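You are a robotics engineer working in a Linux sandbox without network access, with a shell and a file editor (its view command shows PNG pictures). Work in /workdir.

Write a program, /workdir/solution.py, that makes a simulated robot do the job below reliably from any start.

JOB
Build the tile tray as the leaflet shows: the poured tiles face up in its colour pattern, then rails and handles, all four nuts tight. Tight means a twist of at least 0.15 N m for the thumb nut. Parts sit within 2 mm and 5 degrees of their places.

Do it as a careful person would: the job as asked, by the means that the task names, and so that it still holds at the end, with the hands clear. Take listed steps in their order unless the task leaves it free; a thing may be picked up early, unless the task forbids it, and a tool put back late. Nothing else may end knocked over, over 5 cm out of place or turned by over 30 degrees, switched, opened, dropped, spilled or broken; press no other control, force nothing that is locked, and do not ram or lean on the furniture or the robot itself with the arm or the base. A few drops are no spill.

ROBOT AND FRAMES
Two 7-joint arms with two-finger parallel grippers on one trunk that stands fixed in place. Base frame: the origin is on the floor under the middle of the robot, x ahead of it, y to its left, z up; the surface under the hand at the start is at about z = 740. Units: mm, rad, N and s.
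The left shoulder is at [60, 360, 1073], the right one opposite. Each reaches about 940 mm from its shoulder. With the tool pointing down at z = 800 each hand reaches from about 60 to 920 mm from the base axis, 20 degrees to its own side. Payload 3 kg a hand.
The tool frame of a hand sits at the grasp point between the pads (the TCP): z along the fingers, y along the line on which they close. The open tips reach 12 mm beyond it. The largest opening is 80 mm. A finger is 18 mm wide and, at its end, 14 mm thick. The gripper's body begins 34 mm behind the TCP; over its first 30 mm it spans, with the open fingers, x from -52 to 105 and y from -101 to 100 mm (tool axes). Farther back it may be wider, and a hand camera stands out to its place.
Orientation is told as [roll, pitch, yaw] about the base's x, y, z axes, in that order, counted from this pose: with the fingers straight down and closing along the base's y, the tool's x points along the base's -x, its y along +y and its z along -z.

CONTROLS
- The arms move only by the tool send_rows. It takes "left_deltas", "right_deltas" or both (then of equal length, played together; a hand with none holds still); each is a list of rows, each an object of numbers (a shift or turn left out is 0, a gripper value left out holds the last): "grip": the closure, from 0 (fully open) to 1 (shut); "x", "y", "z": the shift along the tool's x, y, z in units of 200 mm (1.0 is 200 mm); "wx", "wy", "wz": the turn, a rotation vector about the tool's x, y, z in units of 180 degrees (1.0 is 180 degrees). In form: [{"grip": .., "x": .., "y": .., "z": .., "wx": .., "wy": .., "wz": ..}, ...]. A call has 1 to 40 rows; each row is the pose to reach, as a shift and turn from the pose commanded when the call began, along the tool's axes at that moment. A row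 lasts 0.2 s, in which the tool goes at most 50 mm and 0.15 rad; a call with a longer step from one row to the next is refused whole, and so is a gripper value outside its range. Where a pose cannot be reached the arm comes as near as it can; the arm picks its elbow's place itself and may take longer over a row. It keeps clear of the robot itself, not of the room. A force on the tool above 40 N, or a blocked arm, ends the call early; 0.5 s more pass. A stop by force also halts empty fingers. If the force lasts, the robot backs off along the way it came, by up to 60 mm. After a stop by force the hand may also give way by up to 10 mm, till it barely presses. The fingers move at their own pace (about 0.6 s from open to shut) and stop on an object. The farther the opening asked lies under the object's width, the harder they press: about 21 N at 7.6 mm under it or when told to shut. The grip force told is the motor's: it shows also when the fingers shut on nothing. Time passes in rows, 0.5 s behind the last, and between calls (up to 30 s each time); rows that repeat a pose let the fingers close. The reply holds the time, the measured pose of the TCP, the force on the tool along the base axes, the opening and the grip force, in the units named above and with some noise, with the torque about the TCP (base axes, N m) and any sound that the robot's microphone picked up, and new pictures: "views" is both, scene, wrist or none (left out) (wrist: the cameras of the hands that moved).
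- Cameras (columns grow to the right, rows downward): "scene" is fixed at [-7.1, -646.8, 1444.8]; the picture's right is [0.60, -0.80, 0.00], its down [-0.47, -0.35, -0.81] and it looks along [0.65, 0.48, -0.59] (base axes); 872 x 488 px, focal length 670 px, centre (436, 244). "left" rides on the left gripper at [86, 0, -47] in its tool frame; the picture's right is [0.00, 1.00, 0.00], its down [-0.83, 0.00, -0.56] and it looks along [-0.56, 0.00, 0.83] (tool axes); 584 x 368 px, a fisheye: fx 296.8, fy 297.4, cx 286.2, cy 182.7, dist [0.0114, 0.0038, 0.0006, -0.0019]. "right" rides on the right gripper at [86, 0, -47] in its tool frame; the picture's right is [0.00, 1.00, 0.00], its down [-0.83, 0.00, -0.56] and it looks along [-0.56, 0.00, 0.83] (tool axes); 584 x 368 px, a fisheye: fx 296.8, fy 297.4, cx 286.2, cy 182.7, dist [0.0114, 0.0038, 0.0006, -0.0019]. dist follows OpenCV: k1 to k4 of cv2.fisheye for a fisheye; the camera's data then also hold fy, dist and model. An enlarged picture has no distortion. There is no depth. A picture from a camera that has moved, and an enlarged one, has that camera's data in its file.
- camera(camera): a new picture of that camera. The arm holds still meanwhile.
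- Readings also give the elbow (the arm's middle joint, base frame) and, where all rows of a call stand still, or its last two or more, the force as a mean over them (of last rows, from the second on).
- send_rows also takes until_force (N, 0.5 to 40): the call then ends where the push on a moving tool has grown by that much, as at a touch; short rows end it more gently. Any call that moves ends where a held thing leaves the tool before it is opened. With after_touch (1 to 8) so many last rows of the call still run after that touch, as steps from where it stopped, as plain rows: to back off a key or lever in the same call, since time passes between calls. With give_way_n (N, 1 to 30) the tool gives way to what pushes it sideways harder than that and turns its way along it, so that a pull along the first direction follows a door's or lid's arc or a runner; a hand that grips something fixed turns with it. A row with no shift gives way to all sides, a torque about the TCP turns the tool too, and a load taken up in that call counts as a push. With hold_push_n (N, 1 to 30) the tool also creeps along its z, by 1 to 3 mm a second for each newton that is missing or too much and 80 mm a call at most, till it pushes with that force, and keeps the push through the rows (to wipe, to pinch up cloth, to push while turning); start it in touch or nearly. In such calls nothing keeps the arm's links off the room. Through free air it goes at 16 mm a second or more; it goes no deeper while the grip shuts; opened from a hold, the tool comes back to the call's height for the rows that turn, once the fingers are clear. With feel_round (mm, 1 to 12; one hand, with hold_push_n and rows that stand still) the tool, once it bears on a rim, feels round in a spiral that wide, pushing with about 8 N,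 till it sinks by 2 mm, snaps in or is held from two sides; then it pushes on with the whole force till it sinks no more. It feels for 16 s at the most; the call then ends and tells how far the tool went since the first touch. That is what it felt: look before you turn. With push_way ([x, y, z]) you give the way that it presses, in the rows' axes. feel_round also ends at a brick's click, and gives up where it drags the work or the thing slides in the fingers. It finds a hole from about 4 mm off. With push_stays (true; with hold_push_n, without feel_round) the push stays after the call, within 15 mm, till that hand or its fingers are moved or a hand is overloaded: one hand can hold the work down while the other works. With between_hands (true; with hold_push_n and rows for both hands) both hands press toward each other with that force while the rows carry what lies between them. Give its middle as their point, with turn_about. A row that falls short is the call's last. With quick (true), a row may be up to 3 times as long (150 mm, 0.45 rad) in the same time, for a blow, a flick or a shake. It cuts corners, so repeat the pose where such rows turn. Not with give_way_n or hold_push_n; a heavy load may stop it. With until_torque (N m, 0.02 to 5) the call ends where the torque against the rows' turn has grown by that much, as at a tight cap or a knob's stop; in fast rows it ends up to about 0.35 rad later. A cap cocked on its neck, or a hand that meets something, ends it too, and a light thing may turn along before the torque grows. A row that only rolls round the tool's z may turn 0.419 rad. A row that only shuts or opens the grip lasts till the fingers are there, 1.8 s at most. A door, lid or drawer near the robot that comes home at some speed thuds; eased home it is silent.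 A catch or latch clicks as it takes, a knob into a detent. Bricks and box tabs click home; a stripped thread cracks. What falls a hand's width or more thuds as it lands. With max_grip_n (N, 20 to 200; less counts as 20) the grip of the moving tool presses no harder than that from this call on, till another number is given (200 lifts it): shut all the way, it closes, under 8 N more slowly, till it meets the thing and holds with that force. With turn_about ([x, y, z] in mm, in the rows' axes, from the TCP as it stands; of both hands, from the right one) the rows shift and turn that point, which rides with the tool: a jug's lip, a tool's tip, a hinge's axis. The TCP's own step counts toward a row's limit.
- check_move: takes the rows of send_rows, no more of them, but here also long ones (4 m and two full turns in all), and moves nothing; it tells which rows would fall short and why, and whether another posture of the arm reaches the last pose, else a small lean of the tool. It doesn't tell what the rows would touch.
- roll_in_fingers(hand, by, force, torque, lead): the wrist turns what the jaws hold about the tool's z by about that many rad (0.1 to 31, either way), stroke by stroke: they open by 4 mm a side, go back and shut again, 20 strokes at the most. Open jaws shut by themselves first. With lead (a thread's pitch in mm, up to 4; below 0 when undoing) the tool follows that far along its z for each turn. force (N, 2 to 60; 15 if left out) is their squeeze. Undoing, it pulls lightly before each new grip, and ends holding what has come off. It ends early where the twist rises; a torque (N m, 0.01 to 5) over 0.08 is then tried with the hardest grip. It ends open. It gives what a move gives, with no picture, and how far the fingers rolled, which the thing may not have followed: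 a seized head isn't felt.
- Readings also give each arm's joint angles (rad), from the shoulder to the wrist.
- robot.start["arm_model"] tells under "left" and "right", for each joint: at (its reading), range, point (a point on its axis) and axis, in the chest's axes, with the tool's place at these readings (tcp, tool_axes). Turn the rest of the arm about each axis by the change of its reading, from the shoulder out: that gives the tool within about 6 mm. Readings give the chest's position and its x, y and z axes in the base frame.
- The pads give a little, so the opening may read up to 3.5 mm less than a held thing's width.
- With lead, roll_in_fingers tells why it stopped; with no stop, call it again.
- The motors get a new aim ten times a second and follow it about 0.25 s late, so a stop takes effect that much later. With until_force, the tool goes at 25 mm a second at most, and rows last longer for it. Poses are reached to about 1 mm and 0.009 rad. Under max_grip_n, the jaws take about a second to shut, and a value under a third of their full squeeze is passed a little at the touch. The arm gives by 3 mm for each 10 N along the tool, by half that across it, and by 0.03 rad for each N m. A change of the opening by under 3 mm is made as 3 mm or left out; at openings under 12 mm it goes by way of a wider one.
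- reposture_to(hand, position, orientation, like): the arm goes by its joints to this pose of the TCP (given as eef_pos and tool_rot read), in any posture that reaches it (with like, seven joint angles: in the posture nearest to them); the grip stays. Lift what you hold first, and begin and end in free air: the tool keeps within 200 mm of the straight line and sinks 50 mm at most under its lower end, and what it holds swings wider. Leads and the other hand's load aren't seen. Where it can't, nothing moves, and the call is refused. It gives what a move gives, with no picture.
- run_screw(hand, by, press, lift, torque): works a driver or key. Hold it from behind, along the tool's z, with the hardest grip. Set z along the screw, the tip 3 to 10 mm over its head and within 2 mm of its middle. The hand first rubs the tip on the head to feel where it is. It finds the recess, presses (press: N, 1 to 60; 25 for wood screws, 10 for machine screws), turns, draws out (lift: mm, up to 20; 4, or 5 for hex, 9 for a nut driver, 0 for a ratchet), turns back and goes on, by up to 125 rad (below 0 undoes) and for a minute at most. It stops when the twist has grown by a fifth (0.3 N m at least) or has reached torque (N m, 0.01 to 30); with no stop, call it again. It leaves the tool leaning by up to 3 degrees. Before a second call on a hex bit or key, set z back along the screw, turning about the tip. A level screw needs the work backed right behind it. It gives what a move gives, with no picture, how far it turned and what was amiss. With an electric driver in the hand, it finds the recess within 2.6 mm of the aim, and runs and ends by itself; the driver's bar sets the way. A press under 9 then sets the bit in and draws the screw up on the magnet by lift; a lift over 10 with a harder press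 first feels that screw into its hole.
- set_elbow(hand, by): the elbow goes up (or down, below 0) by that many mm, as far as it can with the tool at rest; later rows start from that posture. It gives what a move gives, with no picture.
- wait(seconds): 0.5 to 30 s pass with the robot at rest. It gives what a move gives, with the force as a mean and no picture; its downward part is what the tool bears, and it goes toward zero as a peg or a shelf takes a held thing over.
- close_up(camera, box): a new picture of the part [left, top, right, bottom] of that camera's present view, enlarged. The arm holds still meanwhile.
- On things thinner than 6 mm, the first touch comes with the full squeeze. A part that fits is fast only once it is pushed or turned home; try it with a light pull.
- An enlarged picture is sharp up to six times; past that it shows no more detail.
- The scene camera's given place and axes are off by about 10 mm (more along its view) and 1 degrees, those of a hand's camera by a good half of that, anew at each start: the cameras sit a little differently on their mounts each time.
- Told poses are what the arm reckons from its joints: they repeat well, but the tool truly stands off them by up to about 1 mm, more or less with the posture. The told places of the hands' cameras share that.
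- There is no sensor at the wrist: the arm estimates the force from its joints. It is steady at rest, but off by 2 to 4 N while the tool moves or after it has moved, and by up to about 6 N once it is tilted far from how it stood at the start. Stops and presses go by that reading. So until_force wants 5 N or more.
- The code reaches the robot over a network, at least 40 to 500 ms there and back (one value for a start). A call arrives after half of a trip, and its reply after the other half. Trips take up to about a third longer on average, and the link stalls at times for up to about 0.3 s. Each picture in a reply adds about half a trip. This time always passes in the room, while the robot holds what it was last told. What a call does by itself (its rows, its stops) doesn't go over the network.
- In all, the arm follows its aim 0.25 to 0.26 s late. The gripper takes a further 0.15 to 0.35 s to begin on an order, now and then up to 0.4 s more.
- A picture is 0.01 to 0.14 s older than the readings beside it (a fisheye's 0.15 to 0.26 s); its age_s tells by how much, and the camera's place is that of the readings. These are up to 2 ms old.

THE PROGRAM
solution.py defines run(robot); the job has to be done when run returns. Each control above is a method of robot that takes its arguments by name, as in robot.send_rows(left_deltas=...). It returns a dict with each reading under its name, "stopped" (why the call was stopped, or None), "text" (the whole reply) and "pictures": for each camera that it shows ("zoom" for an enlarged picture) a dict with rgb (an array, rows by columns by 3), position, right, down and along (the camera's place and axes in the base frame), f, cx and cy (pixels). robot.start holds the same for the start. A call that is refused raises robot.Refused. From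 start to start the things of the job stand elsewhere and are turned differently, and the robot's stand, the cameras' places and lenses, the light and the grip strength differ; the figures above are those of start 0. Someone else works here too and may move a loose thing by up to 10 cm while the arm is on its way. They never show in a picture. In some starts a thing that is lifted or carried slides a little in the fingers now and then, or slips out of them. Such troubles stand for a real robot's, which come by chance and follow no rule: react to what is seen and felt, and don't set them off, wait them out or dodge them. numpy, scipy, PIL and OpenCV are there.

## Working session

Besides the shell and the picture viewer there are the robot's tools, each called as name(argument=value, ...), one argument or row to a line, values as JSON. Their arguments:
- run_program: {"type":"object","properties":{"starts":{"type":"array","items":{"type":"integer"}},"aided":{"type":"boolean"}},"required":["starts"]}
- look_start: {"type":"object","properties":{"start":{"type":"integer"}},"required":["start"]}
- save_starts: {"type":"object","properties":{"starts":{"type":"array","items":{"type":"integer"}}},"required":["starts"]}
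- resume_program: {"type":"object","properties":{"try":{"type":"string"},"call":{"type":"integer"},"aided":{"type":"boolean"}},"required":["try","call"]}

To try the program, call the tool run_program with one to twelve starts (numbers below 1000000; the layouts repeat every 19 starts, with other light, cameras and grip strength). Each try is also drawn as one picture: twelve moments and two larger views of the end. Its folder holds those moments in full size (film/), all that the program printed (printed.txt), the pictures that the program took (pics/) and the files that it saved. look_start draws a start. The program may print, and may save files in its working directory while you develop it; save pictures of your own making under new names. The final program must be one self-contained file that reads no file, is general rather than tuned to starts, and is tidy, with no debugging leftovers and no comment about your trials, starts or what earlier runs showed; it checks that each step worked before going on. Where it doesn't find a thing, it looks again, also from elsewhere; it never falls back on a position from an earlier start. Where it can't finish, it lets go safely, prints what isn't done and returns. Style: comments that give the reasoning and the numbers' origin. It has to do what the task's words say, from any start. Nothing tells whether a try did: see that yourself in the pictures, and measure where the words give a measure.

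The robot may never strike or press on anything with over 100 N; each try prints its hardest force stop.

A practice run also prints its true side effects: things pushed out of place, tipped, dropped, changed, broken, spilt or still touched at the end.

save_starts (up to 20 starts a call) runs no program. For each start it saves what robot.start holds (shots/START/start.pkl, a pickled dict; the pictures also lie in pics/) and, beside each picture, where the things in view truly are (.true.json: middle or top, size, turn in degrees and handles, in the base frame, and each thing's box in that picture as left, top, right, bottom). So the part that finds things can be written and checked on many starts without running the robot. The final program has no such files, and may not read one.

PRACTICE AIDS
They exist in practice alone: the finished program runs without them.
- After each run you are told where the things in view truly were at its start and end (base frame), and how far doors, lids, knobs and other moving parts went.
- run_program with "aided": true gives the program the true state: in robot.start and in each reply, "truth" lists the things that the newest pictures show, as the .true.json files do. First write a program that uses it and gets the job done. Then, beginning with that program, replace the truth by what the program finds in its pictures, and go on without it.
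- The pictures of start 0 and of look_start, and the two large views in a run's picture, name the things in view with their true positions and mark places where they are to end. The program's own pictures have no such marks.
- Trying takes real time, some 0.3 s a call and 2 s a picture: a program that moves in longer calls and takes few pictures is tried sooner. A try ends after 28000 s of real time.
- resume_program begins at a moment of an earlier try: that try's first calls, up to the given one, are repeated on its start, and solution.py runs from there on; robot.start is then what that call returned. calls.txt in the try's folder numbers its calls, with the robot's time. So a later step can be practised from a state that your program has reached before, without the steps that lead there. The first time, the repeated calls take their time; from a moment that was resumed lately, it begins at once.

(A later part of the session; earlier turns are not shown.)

run_program(
  starts=[5],
  aided=true,
)

```text
start 5: the program ran to its end; ended at 2 s after 7 calls; force stops 0; side effects: none; picture: runs/003_start5/film.png
truly, at the start (base frame, mm): tray base middle [691.0, 48.0, 760.0], turned 171.0 degrees; poured tile middle [841.0, 292.0, 744.0], turned 100.0 degrees; poured tile middle [870.0, 493.0, 744.0], turned -62.0 degrees; poured tile middle [522.0, 295.0, 744.0], turned 17.0 degrees; poured tile middle [507.0, 508.0, 744.0], turned -120.0 degrees; poured tile middle [713.0, 304.0, 744.0], turned -117.0 degrees; poured tile middle [634.0, 313.0, 744.0], turned 9.0 degrees; poured tile middle [727.0, 218.0, 744.0], turned -160.0 degrees; poured tile middle [782.0, 511.0, 744.0], turned -172.0 degrees; poured tile middle [723.0, 406.0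, 744.0], turned 166.0 degrees; poured tile middle [653.0, 605.0, 744.0], turned -102.0 degrees; poured tile middle [643.0, 426.0, 744.0], turned -178.0 degrees; poured tile middle [539.0, 415.0, 744.0], turned -174.0 degrees; side rail middle [617.0, -105.0, 748.0], turned -3.0 degrees; tray handle middle [870.0, -340.0, 758.0], turned 175.0 degrees; side rail middle [675.0, -152.0, 748.0], turned 0.0 degrees
truly, at the end (base frame, mm): tray base middle [691.0, 48.0, 760.0], turned 171.0 degrees; poured tile middle [841.0, 292.0, 744.0], turned 100.0 degrees; poured tile middle [870.0, 493.0, 744.0], turned -62.0 degrees; poured tile middle [522.0, 295.0, 744.0], turned 17.0 degrees; poured tile middle [507.0, 508.0, 744.0], turned -120.0 degrees; poured tile middle [713.0, 304.0, 744.0], turned -117.0 degrees; poured tile middle [634.0, 313.0, 744.0], turned 9.0 degrees; poured tile middle [727.0, 218.0, 744.0], turned -160.0 degrees; poured tile middle [782.0, 511.0, 744.0], turned -172.0 degrees; poured tile middle [723.0, 406.0, 744.0], turned 166.0 degrees; poured tile middle [653.0, 605.0, 744.0], turned -102.0 degrees; poured tile middle [643.0, 426.0, 744.0], turned -178.0 degrees; poured tile middle [539.0, 415.0, 744.0], turned -174.0 degrees; side rail middle [617.0, -105.0, 748.0], turned -3.0 degrees; tray handle middle [870.0, -340.0, 758.0], turned 175.0 degrees; side rail middle [675.0, -152.0, 748.0], turned 0.0 degrees
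me': 'tray handle', 'centre': [870.0, -340.0, 758.0], 'size': [18.0, 204.0, 36.0], 'yaw': 175.0, 'tilt': 0, 'foot_top_z': [740.0, 776.0]}, {'name': 'side rail', 'centre': [675.0, -152.0, 748.0], 'size': [258.0, 18.0, 16.0], 'yaw': 0.0, 'tilt': 0, 'foot_top_z': [740.0, 756.0]}]
['Refused', 'start']
1.95 times; it has an f, cx and cy of its own (488, 872, 3) {'position': array([ 402.6, -273.3, 1893.3]), 'right': array([ 0.8661, -0.4998,  0.    ]), 'down': array([-0.471 , -0.8162, -0.3346]), 'along': array([ 0.1672,  0.2898, -0.9424]), 'f': 1114.1, 'cx': 57.3, 'cy': 437.2, 'age_s': 0.067} 0.699500560760498
4.44 times; it has an f, cx and cy of its own (488, 872, 3) {'position': array([ 402.6, -273.3, 1893.3]), 'right': array([ 0.8661, -0.4998,  0.    ]), 'down': array([-0.471 , -0.8162, -0.3346]), 'along': array([ 0.1672,  0.2898, -0.9424]), 'f': 2532.0, 'cx': -202.8, 'cy': 993.7, 'age_s': 0.069} 0.489426851272583
4.44 times; it has an f, cx and cy of its own (488, 872, 3) {'position': array([ 402.6, -273.3, 1893.3]), 'right': array([ 0.8661, -0.4998,  0.    ]), 'down': array([-0.471 , -0.8162, -0.3346]), 'along': array([ 0.1672,  0.2898, -0.9424]), 'f': 2532.0, 'cx': -469.0, 'cy': 771.9, 'age_s': 0.091} 0.5505681037902832
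4.44 times; it has an f, cx and cy of its own (488, 872, 3) {'position': array([ 402.6, -273.3, 1893.3]), 'right': array([ 0.8661, -0.4998,  0.    ]), 'down': array([-0.471 , -0.8162, -0.3346]), 'along': array([ 0.1672,  0.2898, -0.9424]), 'f': 2532.0, 'cx': -735.2, 'cy': 594.5, 'age_s': 0.083} 0.5320322513580322
4.44 times; it has an f, cx and cy of its own (488, 872, 3) {'position': array([ 402.6, -273.3, 1893.3]), 'right': array([ 0.8661, -0.4998,  0.    ]), 'down': array([-0.471 , -0.8162, -0.3346]), 'along': array([ 0.1672,  0.2898, -0.9424]), 'f': 2532.0, 'cx': -114.1, 'cy': 727.6, 'age_s': 0.125} 0.559593915939331
4.44 times; it has an f, cx and cy of its own (488, 872, 3) {'position': array([ 402.6, -273.3, 1893.3]), 'right': array([ 0.8661, -0.4998,  0.    ]), 'down': array([-0.471 , -0.8162, -0.3346]), 'along': array([ 0.1672,  0.2898, -0.9424]), 'f': 2532.0, 'cx': -291.6, 'cy': 505.7, 'age_s': 0.117} 0.49672698974609375
4.44 times; it has an f, cx and cy of its own (488, 872, 3) {'position': array([ 402.6, -273.3, 1893.3]), 'right': array([ 0.8661, -0.4998,  0.    ]), 'down': array([-0.471 , -0.8162, -0.3346]), 'along': array([ 0.1672,  0.2898, -0.9424]), 'f': 2532.0, 'cx': -513.4, 'cy': 372.7, 'age_s': 0.099} 0.5070548057556152
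```

```bash
cd /workdir; ls -R runs/003_start5; cat runs/003_start5/calls.txt; head -c 1500 runs/003_start5/printed.txt
```

```text
runs/003_start5:
calls.txt
film
film.png
pics
printed.txt
solution.py

runs/003_start5/film:
00_0s.png
01_0s.png
02_0s.png
03_0s.png
04_0s.png
05_0s.png
06_2s.png
07_2s.png
08_2s.png
09_2s.png
10_2s.png
11_2s.png

runs/003_start5/pics:
000_left.json
000_left.png
000_right.json
000_right.png
000_scene.json
000_scene.png
001_zoom.json
001_zoom.png
002_zoom.json
002_zoom.png
003_zoom.json
003_zoom.png
004_zoom.json
004_zoom.png
005_zoom.json
005_zoom.png
006_zoom.json
006_zoom.png
007_zoom.json
007_zoom.png
1 0.1 s close_up
2 0.4 s close_up
3 0.7 s close_up
4 0.9 s close_up
5 1.2 s close_up
6 1.5 s close_up
7 1.8 s close_up
['stopped', 'text', 'time_s', 'left_eef_pos', 'left_tool_rot', 'left_ft_force', 'left_wrist_torque', 'left_finger_gap', 'left_grip_force', 'left_joint angles', 'left_elbow', 'right_eef_pos', 'right_tool_rot', 'right_ft_force', 'right_wrist_torque', 'right_finger_gap', 'right_grip_force', 'right_joint angles', 'right_elbow', 'chest position', 'chest axes', 'truth', 'pictures', 'arm_model']
[{'name': 'tray base', 'centre': [691.0, 48.0, 760.0], 'size': [258.0, 204.0, 41.0], 'yaw': 171.0, 'tilt': 0, 'foot_top_z': [740.0, 781.0]}, {'name': 'poured tile', 'centre': [841.0, 292.0, 744.0], 'size': [48.0, 48.0, 9.0], 'yaw': 100.0, 'tilt': 0, 'foot_top_z': [740.0, 749.0]}, {'name': 'poured tile', 'centre': [870.0, 493.0, 744.0], 'size': [48.0, 48.0, 9.0], 'yaw': -62.0, 'tilt': 0, 'foot_top_z': [740.0, 749.0]}, {'name': 'poured tile', 'centre': [522.0, 295.0, 744.0], 'size': [48.0, 48.0, 9.0], 'yaw': 17.0, 'tilt': 0, 'foot_top_z': [740.0, 749.0]}, {'name': 'poured tile', 'centre': [507.0, 508.0, 744.0], 'size': [48.0, 48.0, 9.0], 'yaw':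 -120.0, 'tilt': 0, 'foot_top_z': [740.0, 749.0]}, {'name': 'poured tile', 'centre': [713.0, 304.0, 744.0], 'size': [48.0, 48.0, 9.0], 'yaw': -117.0, 'tilt': 0, 'foot_top_z': [740.0, 749.0]}, {'name': 'poured tile', 'centre': [634.0, 313.0, 744.0], 'size': [48.0, 48.0, 9.0], 'yaw': 9.0, 'tilt': 0, 'foot_top_z': [740.0, 749.0]}, {'name': 'poured tile', 'centre': [727.0, 218.0, 744.0], 'size': [48.0, 48.0, 9.0], 'yaw': -160.0, 'tilt': 0, 'foot_top_z': [740
```

View /workdir/runs/003_start5/film.png

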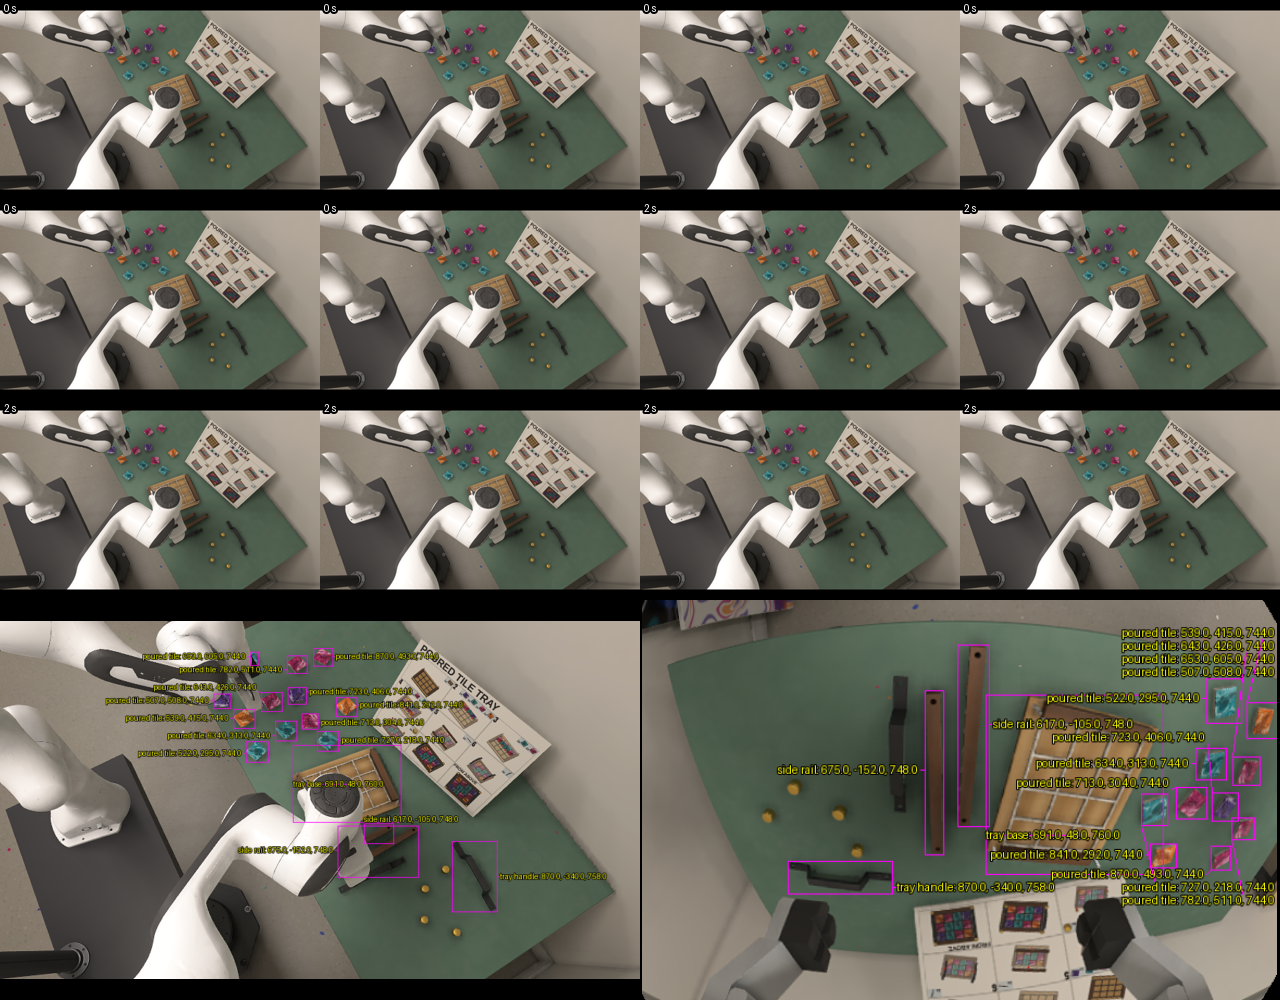

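```bash
cd /workdir; python3 -c "
import cv2,numpy as np
ims=[cv2.imread(f'runs/003_start5/pics/00{i}_zoom.png') for i in range(2,8)]
cv2.imwrite('view/a.png',np.vstack([np.hstack(ims[i:i+2]) for i in (0,2,4)]))"
```

```text
(no output)
```

View /workdir/view/a.png

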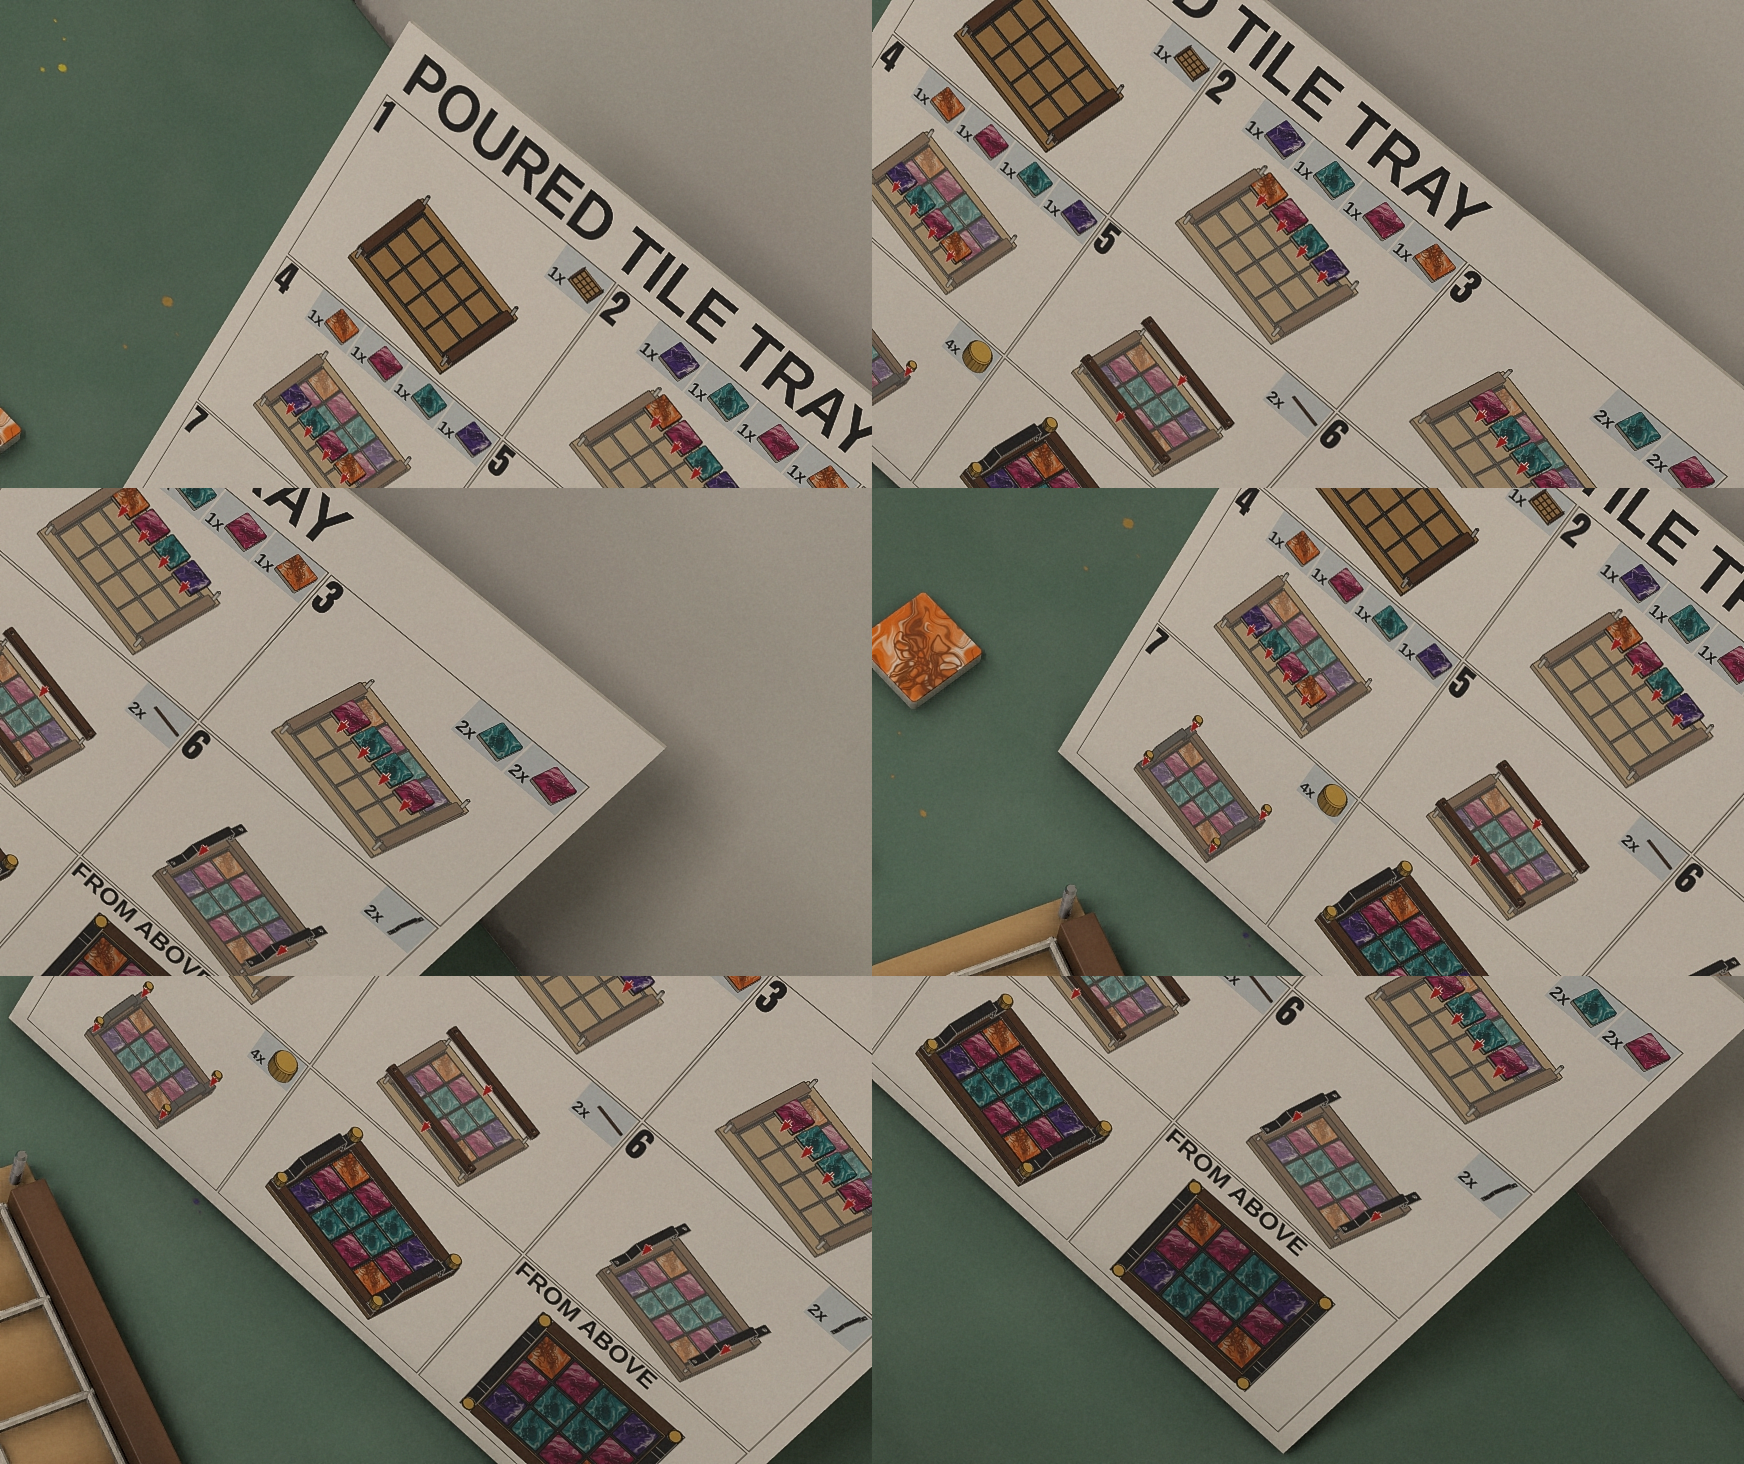

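View /workdir/view/scenes1.png

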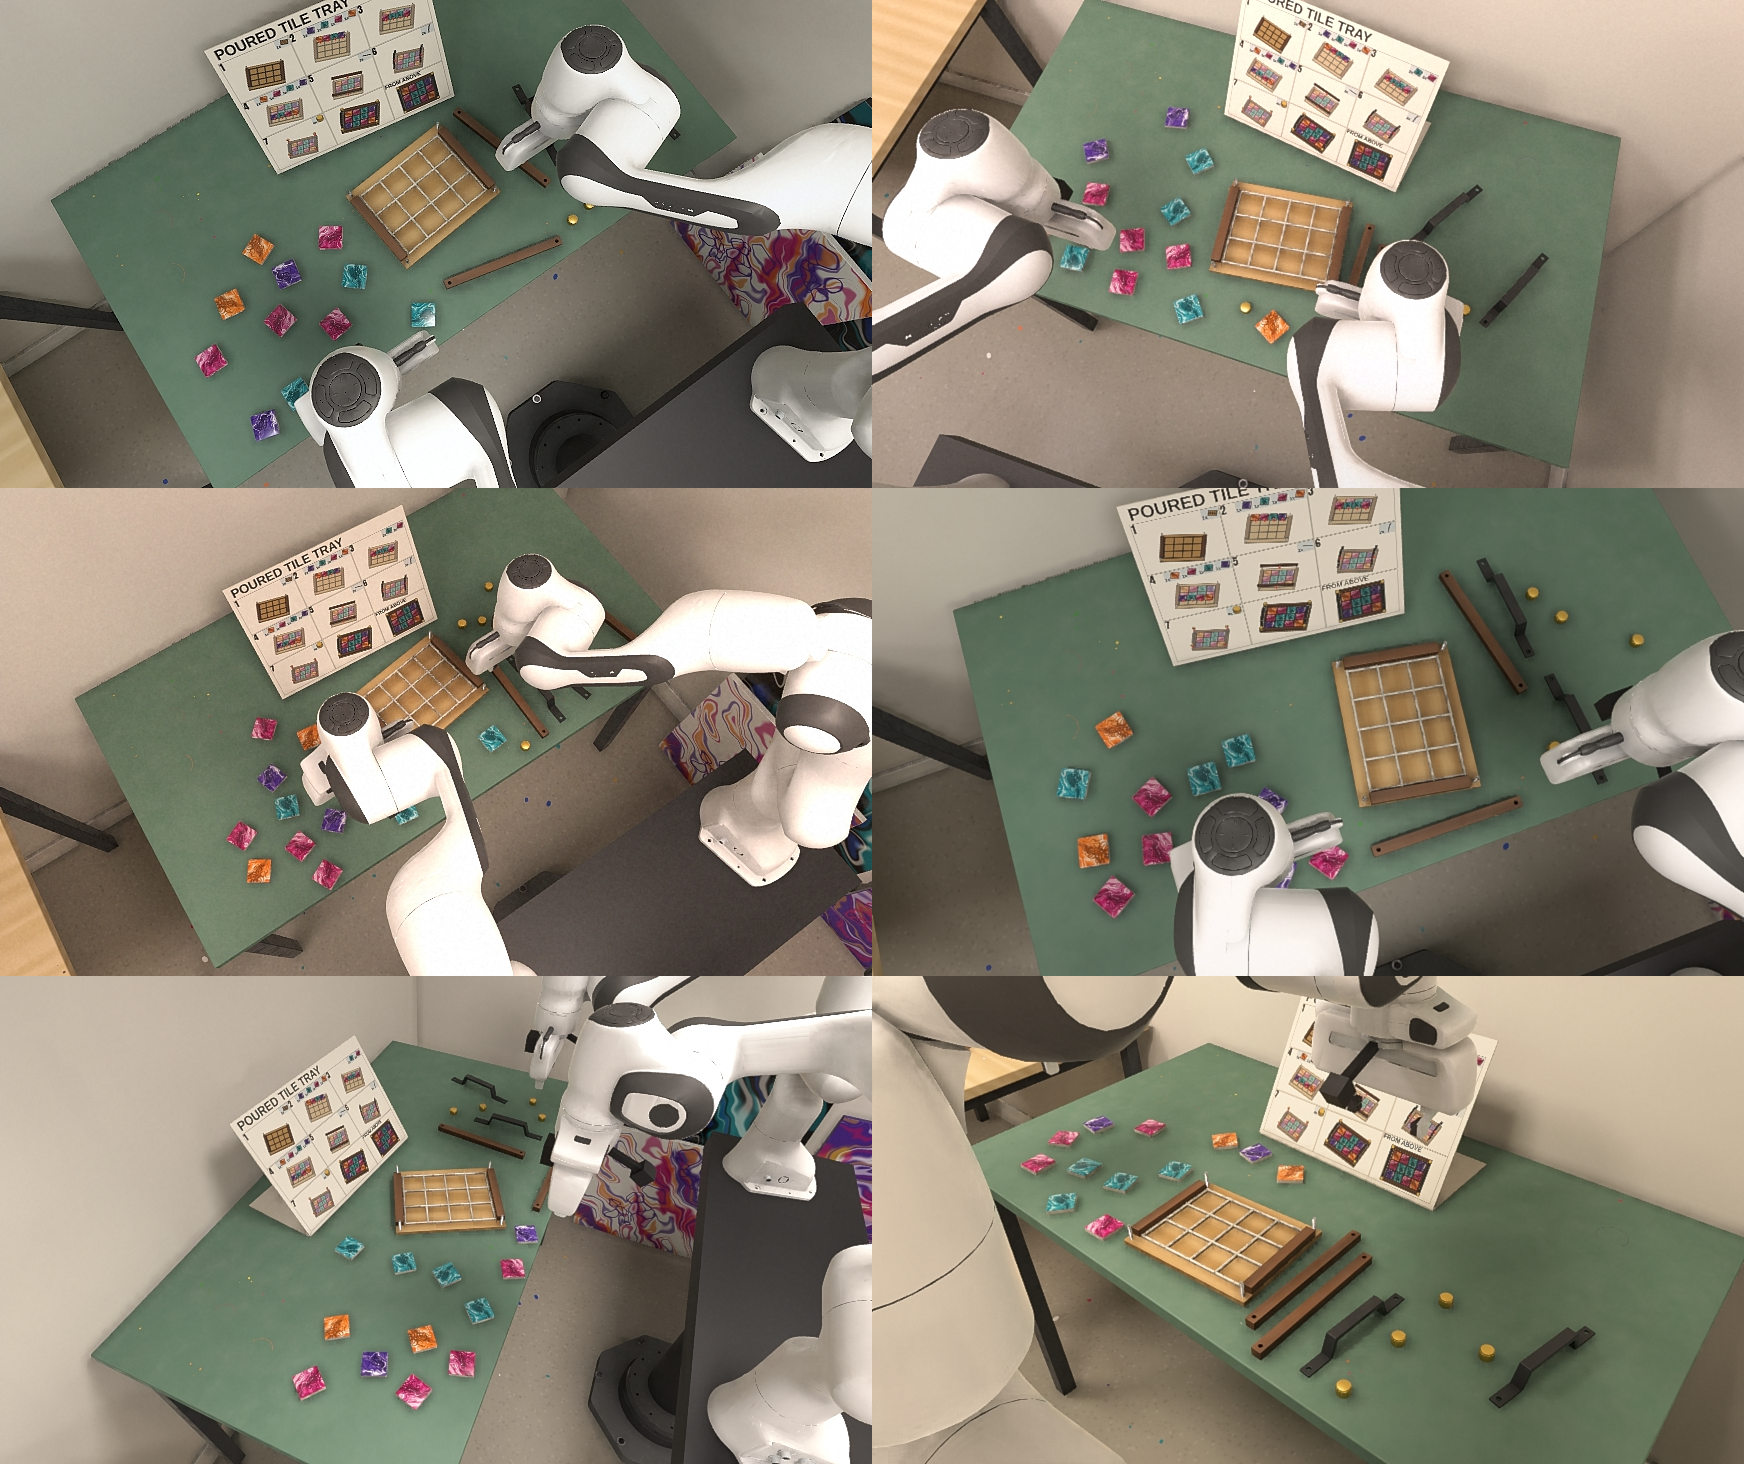

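View /workdir/view/scenes2.png

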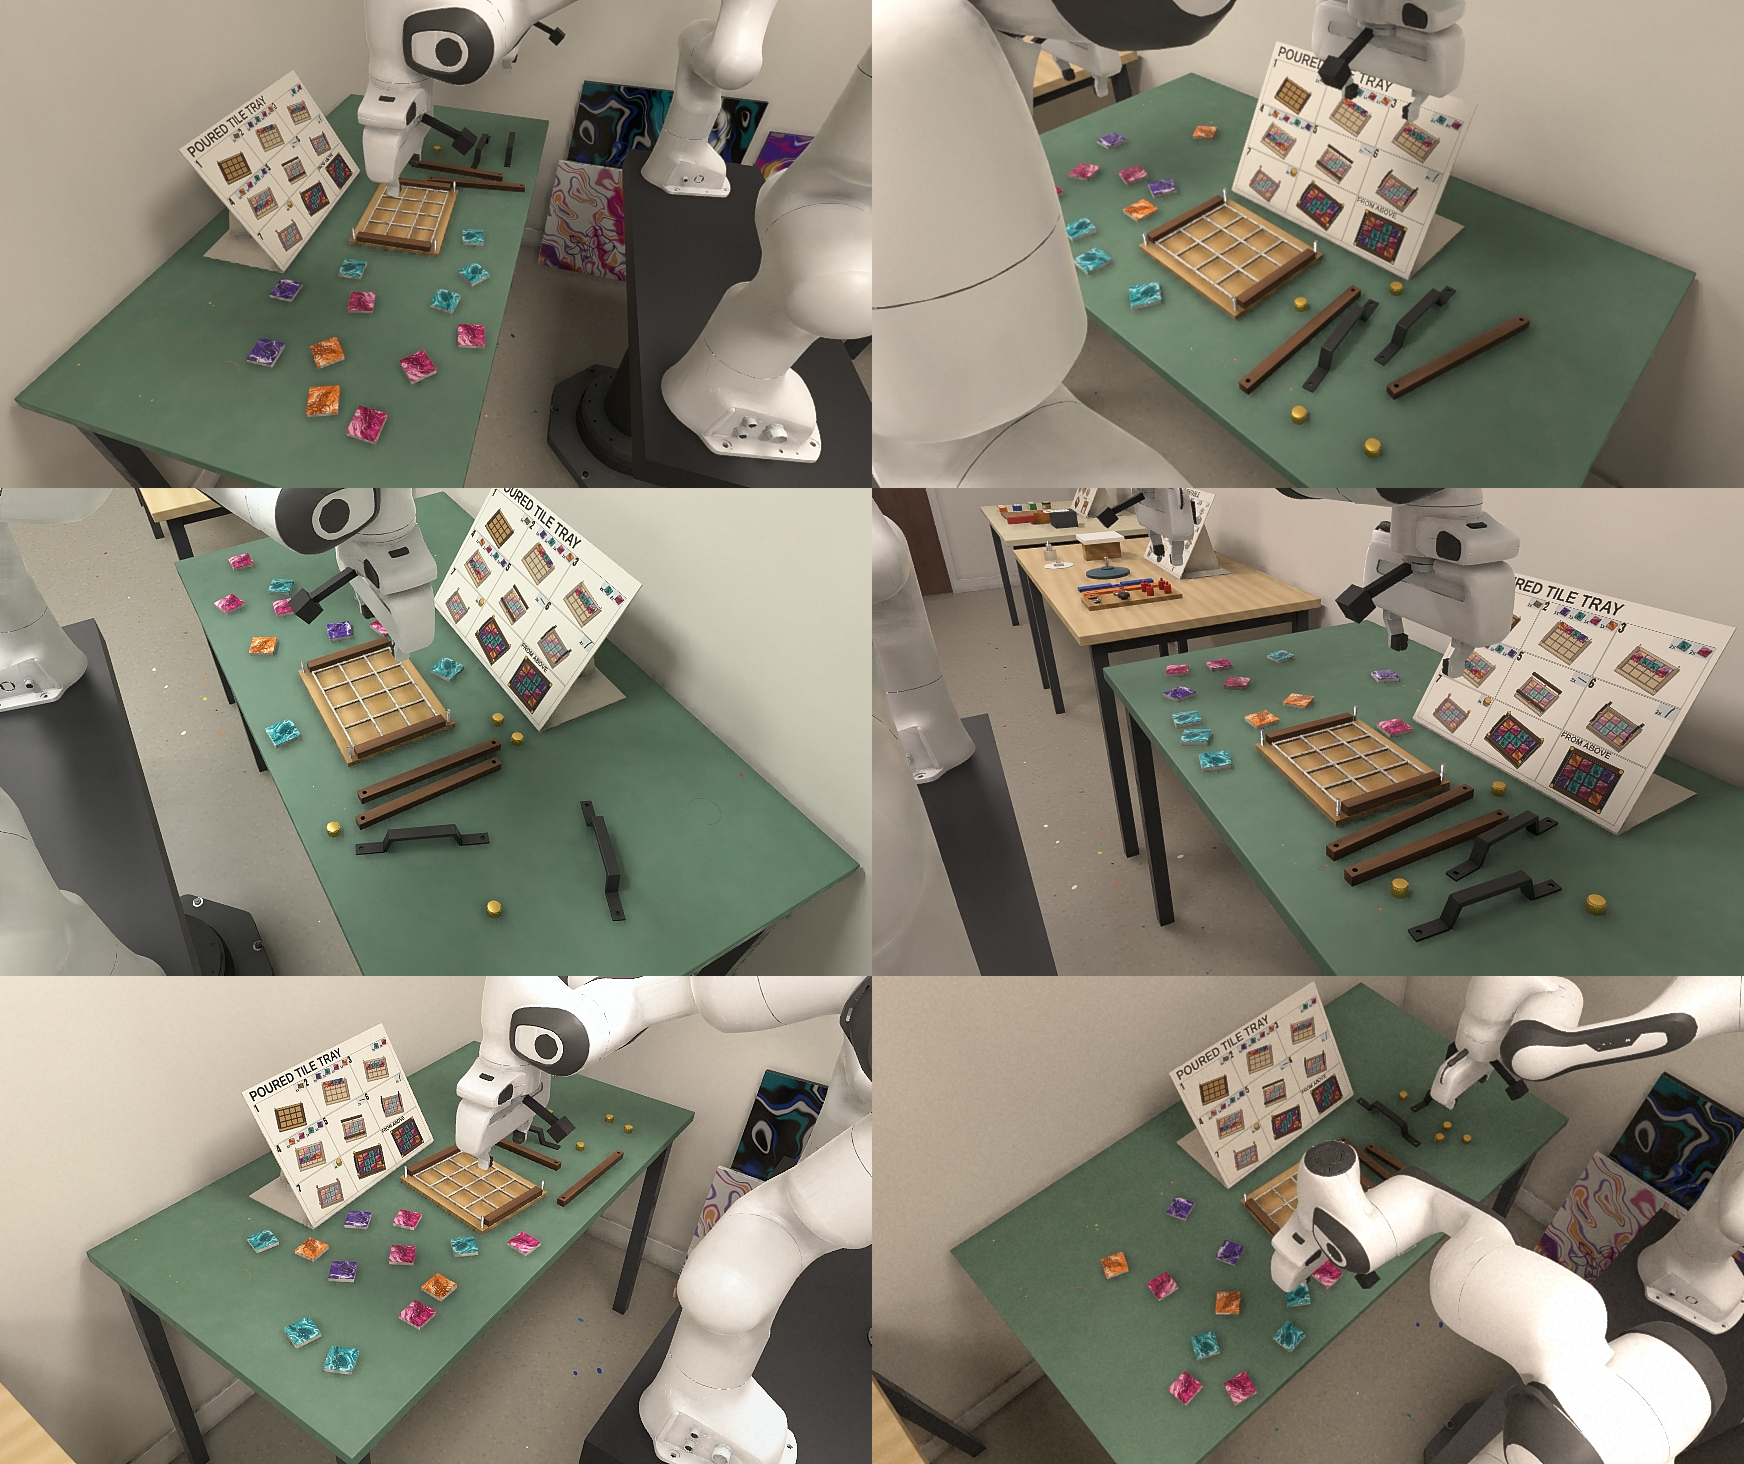

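```bash
cd /workdir; cat > t2.py <<'E'
import json,pickle,cv2,numpy as np
from scipy.spatial.transform import Rotation as Rot
np.set_printoptions(precision=2,suppress=True,linewidth=200)
D=np.diag([-1,1,-1.])
for s in range(19):
    d=pickle.load(open(f'shots/{s}/start.pkl','rb'))
    out=[]
    for h in ('left','right'):
        R=Rot.from_euler('xyz',d[h+'_tool_rot']).as_matrix()@D
        p=d['pictures'][h]
        out.append(R.T@(p['position']-np.array(d[h+'_eef_pos'])));out.append(R.T@p['along']*100)
    th=json.load(open(f'shots/{s}/pics/000_scene.true.json'))['things']
    far=[]
    for t in th:
        c=np.array(t['centre'][:2]); r=min(np.linalg.norm(c-[60,360]),np.linalg.norm(c-[60,-360]))
        if t['name']=='tray base':
            a=np.radians(t['yaw']);M=np.array([[np.cos(a),-np.sin(a)],[np.sin(a),np.cos(a)]])
            st=[c+M@[i*120,j*93] for i in(-1,1) for j in (-1,1)]
            L=[int(np.linalg.norm(x-[60,360])) for x in st];Rr=[int(np.linalg.norm(x-[60,-360])) for x in st]
        elif r>770: far.append((t['name'][-5:],int(r)))
    print(s,*out,'studs L',L,'R',Rr,far)
E
python3 t2.py
```

```text
0 [ 85.4    0.47 -47.7 ] [-56.14   0.03  82.76] [ 84.6    0.17 -47.  ] [-56.21  -0.04  82.71] studs L [800, 646, 712, 532] R [707, 547, 843, 714] []
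1 [ 86.2   -0.03 -47.6 ] [-56.29  -0.1   82.65] [ 86.5   1.  -47. ] [-56.28  -0.12  82.66] studs L [611, 796, 689, 857] R [819, 950, 654, 812] [(' tile', 850), (' tile', 808), (' tile', 783)]
2 [ 85.9  -0.6 -47.8] [-56.23   0.13  82.69] [ 86.4  -0.5 -47.1] [-56.18   0.12  82.73] studs L [617, 789, 753, 899] R [707, 858, 584, 760] [(' tile', 830), (' tile', 862), (' tile', 821), (' tile', 826)]
3 [ 85.4    0.49 -47.7 ] [-56.16   0.04  82.74] [ 84.9  -1.1 -47. ] [-56.14   0.08  82.76] studs L [611, 686, 844, 900] R [602, 788, 653, 827] [(' tile', 825), (' tile', 831), (' tile', 791)]
4 [ 85.65  -0.23 -47.31] [-56.38  -0.1   82.58] [ 86.01  -0.8  -47.14] [-56.17  -0.01  82.73] studs L [565, 745, 673, 830] R [779, 918, 629, 795] [(' tile', 814), (' rail', 845)]
5 [ 86.1   -0.23 -47.6 ] [-56.32  -0.09  82.63] [ 86.5    0.27 -47.2 ] [-56.26  -0.    82.67] studs L [800, 847, 564, 629] R [902, 792, 739, 600] [(' tile', 783), (' tile', 820), ('andle', 810)]
6 [ 85.6   0.6 -48. ] [-56.21  -0.04  82.71] [ 84.5   0.6 -47. ] [-56.22  -0.03  82.7 ] studs L [665, 836, 801, 947] R [792, 955, 695, 876] [(' tile', 772), (' tile', 825)]
7 [ 85.4   0.7 -47.5] [-56.15   0.16  82.75] [ 84.41   0.55 -46.97] [-56.15   0.07  82.74] studs L [606, 772, 755, 894] R [738, 898, 636, 817] [(' tile', 784), (' tile', 863), ('andle', 818)]
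8 [ 85.9    0.13 -47.5 ] [-56.21   0.05  82.71] [ 85.2    0.55 -47.3 ] [-56.27   0.09  82.67] studs L [551, 717, 704, 840] R [727, 884, 617, 796] []
9 [ 86.3    0.17 -47.6 ] [-56.3   -0.07  82.65] [ 85.6   0.4 -46.9] [-56.3    0.02  82.64] studs L [703, 600, 900, 822] R [485, 603, 700, 787] []
10 [ 85.4    0.65 -47.73] [-56.22  -0.    82.71] [ 84.5  -0.1 -46.7] [-56.19   0.06  82.72] studs L [773, 902, 605, 762] R [953, 942, 717, 702] [(' tile', 777), (' tile', 794), (' tile', 844), ('andle', 789)]
11 [ 85.9   0.5 -47.4] [-56.27   0.12  82.67] [ 84.55   0.17 -46.88] [-56.26  -0.    82.68] studs L [774, 648, 640, 479] R [672, 497, 778, 634] [(' tile', 795), (' tile', 773)]
12 [ 85.8   -0.33 -47.43] [-56.3   -0.03  82.65] [ 86.6  -0.5 -47.2] [-56.23   0.02  82.7 ] studs L [567, 738, 706, 850] R [730, 881, 605, 780] [(' tile', 777)]
13 [ 85.21   0.   -47.54] [-56.14   0.09  82.77] [ 85.5  -0.9 -47. ] [-56.23   0.02  82.69] studs L [458, 630, 605, 744] R [643, 769, 473, 634] []
14 [ 85.3   0.  -47.4] [-56.2    0.12  82.71] [ 85.   -0.4 -47. ] [-56.21   0.1   82.72] studs L [498, 667, 649, 786] R [639, 775, 486, 655] []
15 [ 85.7    0.27 -47.4 ] [-56.23  -0.13  82.7 ] [ 80.5  -0.1 -40.7] [-56.25  -0.02  82.68] studs L [556, 726, 701, 842] R [673, 819, 538, 712] [(' tile', 793), (' tile', 867)]
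16 [ 86.    0.4 -47.7] [-56.12  -0.02  82.76] [ 85.   -0.1 -47.1] [-56.15  -0.03  82.74] studs L [765, 808, 528, 588] R [900, 782, 745, 599] [(' tile', 831)]
17 [ 85.3    0.27 -48.3 ] [-56.23  -0.15  82.68] [ 84.7   -0.83 -46.9 ] [-56.28  -0.11  82.66] studs L [602, 786, 687, 853] R [806, 939, 645, 804] [(' tile', 847), (' tile', 858)]
18 [ 86.3  -0.1 -47.5] [-56.3    0.12  82.64] [ 86.7    0.96 -46.87] [-56.16  -0.01  82.73] studs L [497, 682, 576, 741] R [790, 905, 603, 748] [(' tile', 813), (' tile', 817)]
```

save_starts(
  starts=[19,20,25,38,57,1000,54321,999999],
)

```text
shots/19: start.pkl, pics/000_scene.true.json, pics/000_right.true.json, pics/000_left.true.json
shots/20: start.pkl, pics/000_scene.true.json, pics/000_right.true.json, pics/000_left.true.json
shots/25: start.pkl, pics/000_scene.true.json, pics/000_right.true.json, pics/000_left.true.json
shots/38: start.pkl, pics/000_scene.true.json, pics/000_right.true.json, pics/000_left.true.json
shots/57: start.pkl, pics/000_scene.true.json, pics/000_right.true.json, pics/000_left.true.json
shots/1000: start.pkl, pics/000_scene.true.json, pics/000_right.true.json, pics/000_left.true.json
shots/54321: start.pkl, pics/000_scene.true.json, pics/000_right.true.json, pics/000_left.true.json
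shots/999999: start.pkl, pics/000_scene.true.json, pics/000_right.true.json, pics/000_left.true.json
```

```bash
cd /workdir; cat > t3.py <<'E'
import json,pickle,cv2,numpy as np
S=[0,19,38,57,1,20,6,25,12,1000,54321,999999]
for s in S:
    d=pickle.load(open(f'shots/{s}/start.pkl','rb'))
    th=json.load(open(f'shots/{s}/pics/000_scene.true.json'))['things']
    print(s,s%19,d['left_eef_pos'],d['right_eef_pos'],th[0]['centre'],th[0]['yaw'],th[1]['centre'],d['pictures']['scene']['position'],d['pictures']['scene']['f'],d['pictures']['left']['f'])
ims=[np.hstack([cv2.imread(f'shots/{s}/pics/000_{c}.png') for c in('right','left')]) for s in (19,25,1000,999999)]
cv2.imwrite('view/a.png',np.vstack(ims))
E
python3 t3.py
```

```text
0 0 [645.6, 254.4, 1047.2] [609.4, -241.7, 1012.0] [635.0, 30.0, 760.0] 85.0 [640.0, 378.0, 744.0] [  -7.1 -646.8 1444.8] 670.4 296.8
19 0 [494.6, 281.7, 1009.1] [503.5, -188.1, 1056.2] [635.0, 30.0, 760.0] 85.0 [640.0, 378.0, 744.0] [ 103.5  182.8 2209.6] 670.4 296.8
38 0 [523.7, 282.1, 1015.4] [647.4, -209.4, 1049.5] [635.0, 30.0, 760.0] 85.0 [640.0, 378.0, 744.0] [ -44.  -718.6 1278.2] 670.4 296.8
57 0 [615.8, 242.7, 985.1] [647.5, -193.7, 1035.1] [635.0, 30.0, 760.0] 85.0 [640.0, 378.0, 744.0] [ 102.1  839.2 1319.6] 517.9 296.8
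1 1 [571.5, 346.4, 1043.0] [637.2, -99.9, 1080.0] [732.0, 77.0, 760.0] -96.0 [904.0, 466.0, 744.0] [ 231.8 -685.8 1525.2] 516.3 296.8
20 1 [605.8, 334.9, 1078.0] [587.7, -141.0, 1063.6] [732.0, 77.0, 760.0] -96.0 [904.0, 466.0, 744.0] [ 264.5  229.3 2229.4] 670.4 296.8
6 6 [513.0, 280.3, 1055.2] [679.2, -162.5, 1013.8] [789.0, 19.0, 760.0] -84.0 [820.0, 474.0, 744.0] [ 479.6  197.  1902.7] 567.9 296.8
25 6 [512.4, 311.0, 1046.6] [530.0, -179.8, 1002.1] [789.0, 19.0, 760.0] -84.0 [819.0, 474.0, 744.0] [ 483.   195.2 1904. ] 587.3 296.8
12 12 [595.0, 294.0, 1034.3] [509.4, -187.5, 1055.4] [687.0, 34.0, 760.0] -86.0 [654.0, 543.0, 744.0] [ 371.7  892.2 1420.4] 464.9 296.8
1000 12 [522.1, 238.1, 1086.6] [645.3, -257.9, 1071.5] [687.0, 34.0, 760.0] -86.0 [654.0, 543.0, 744.0] [ 194.9 -730.7 1408.2] 507.5 296.8
54321 0 [484.9, 277.1, 1045.2] [568.1, -217.9, 1027.5] [635.0, 30.0, 760.0] 85.0 [640.0, 378.0, 744.0] [ 337.3  268.6 1896.2] 592.4 296.8
999999 10 [409.1, 318.9, 1067.9] [595.3, -182.5, 996.2] [758.0, 77.0, 760.0] -152.0 [826.0, 492.0, 744.0] [ 375.8  943.4 1461.3] 542.1 296.8
```

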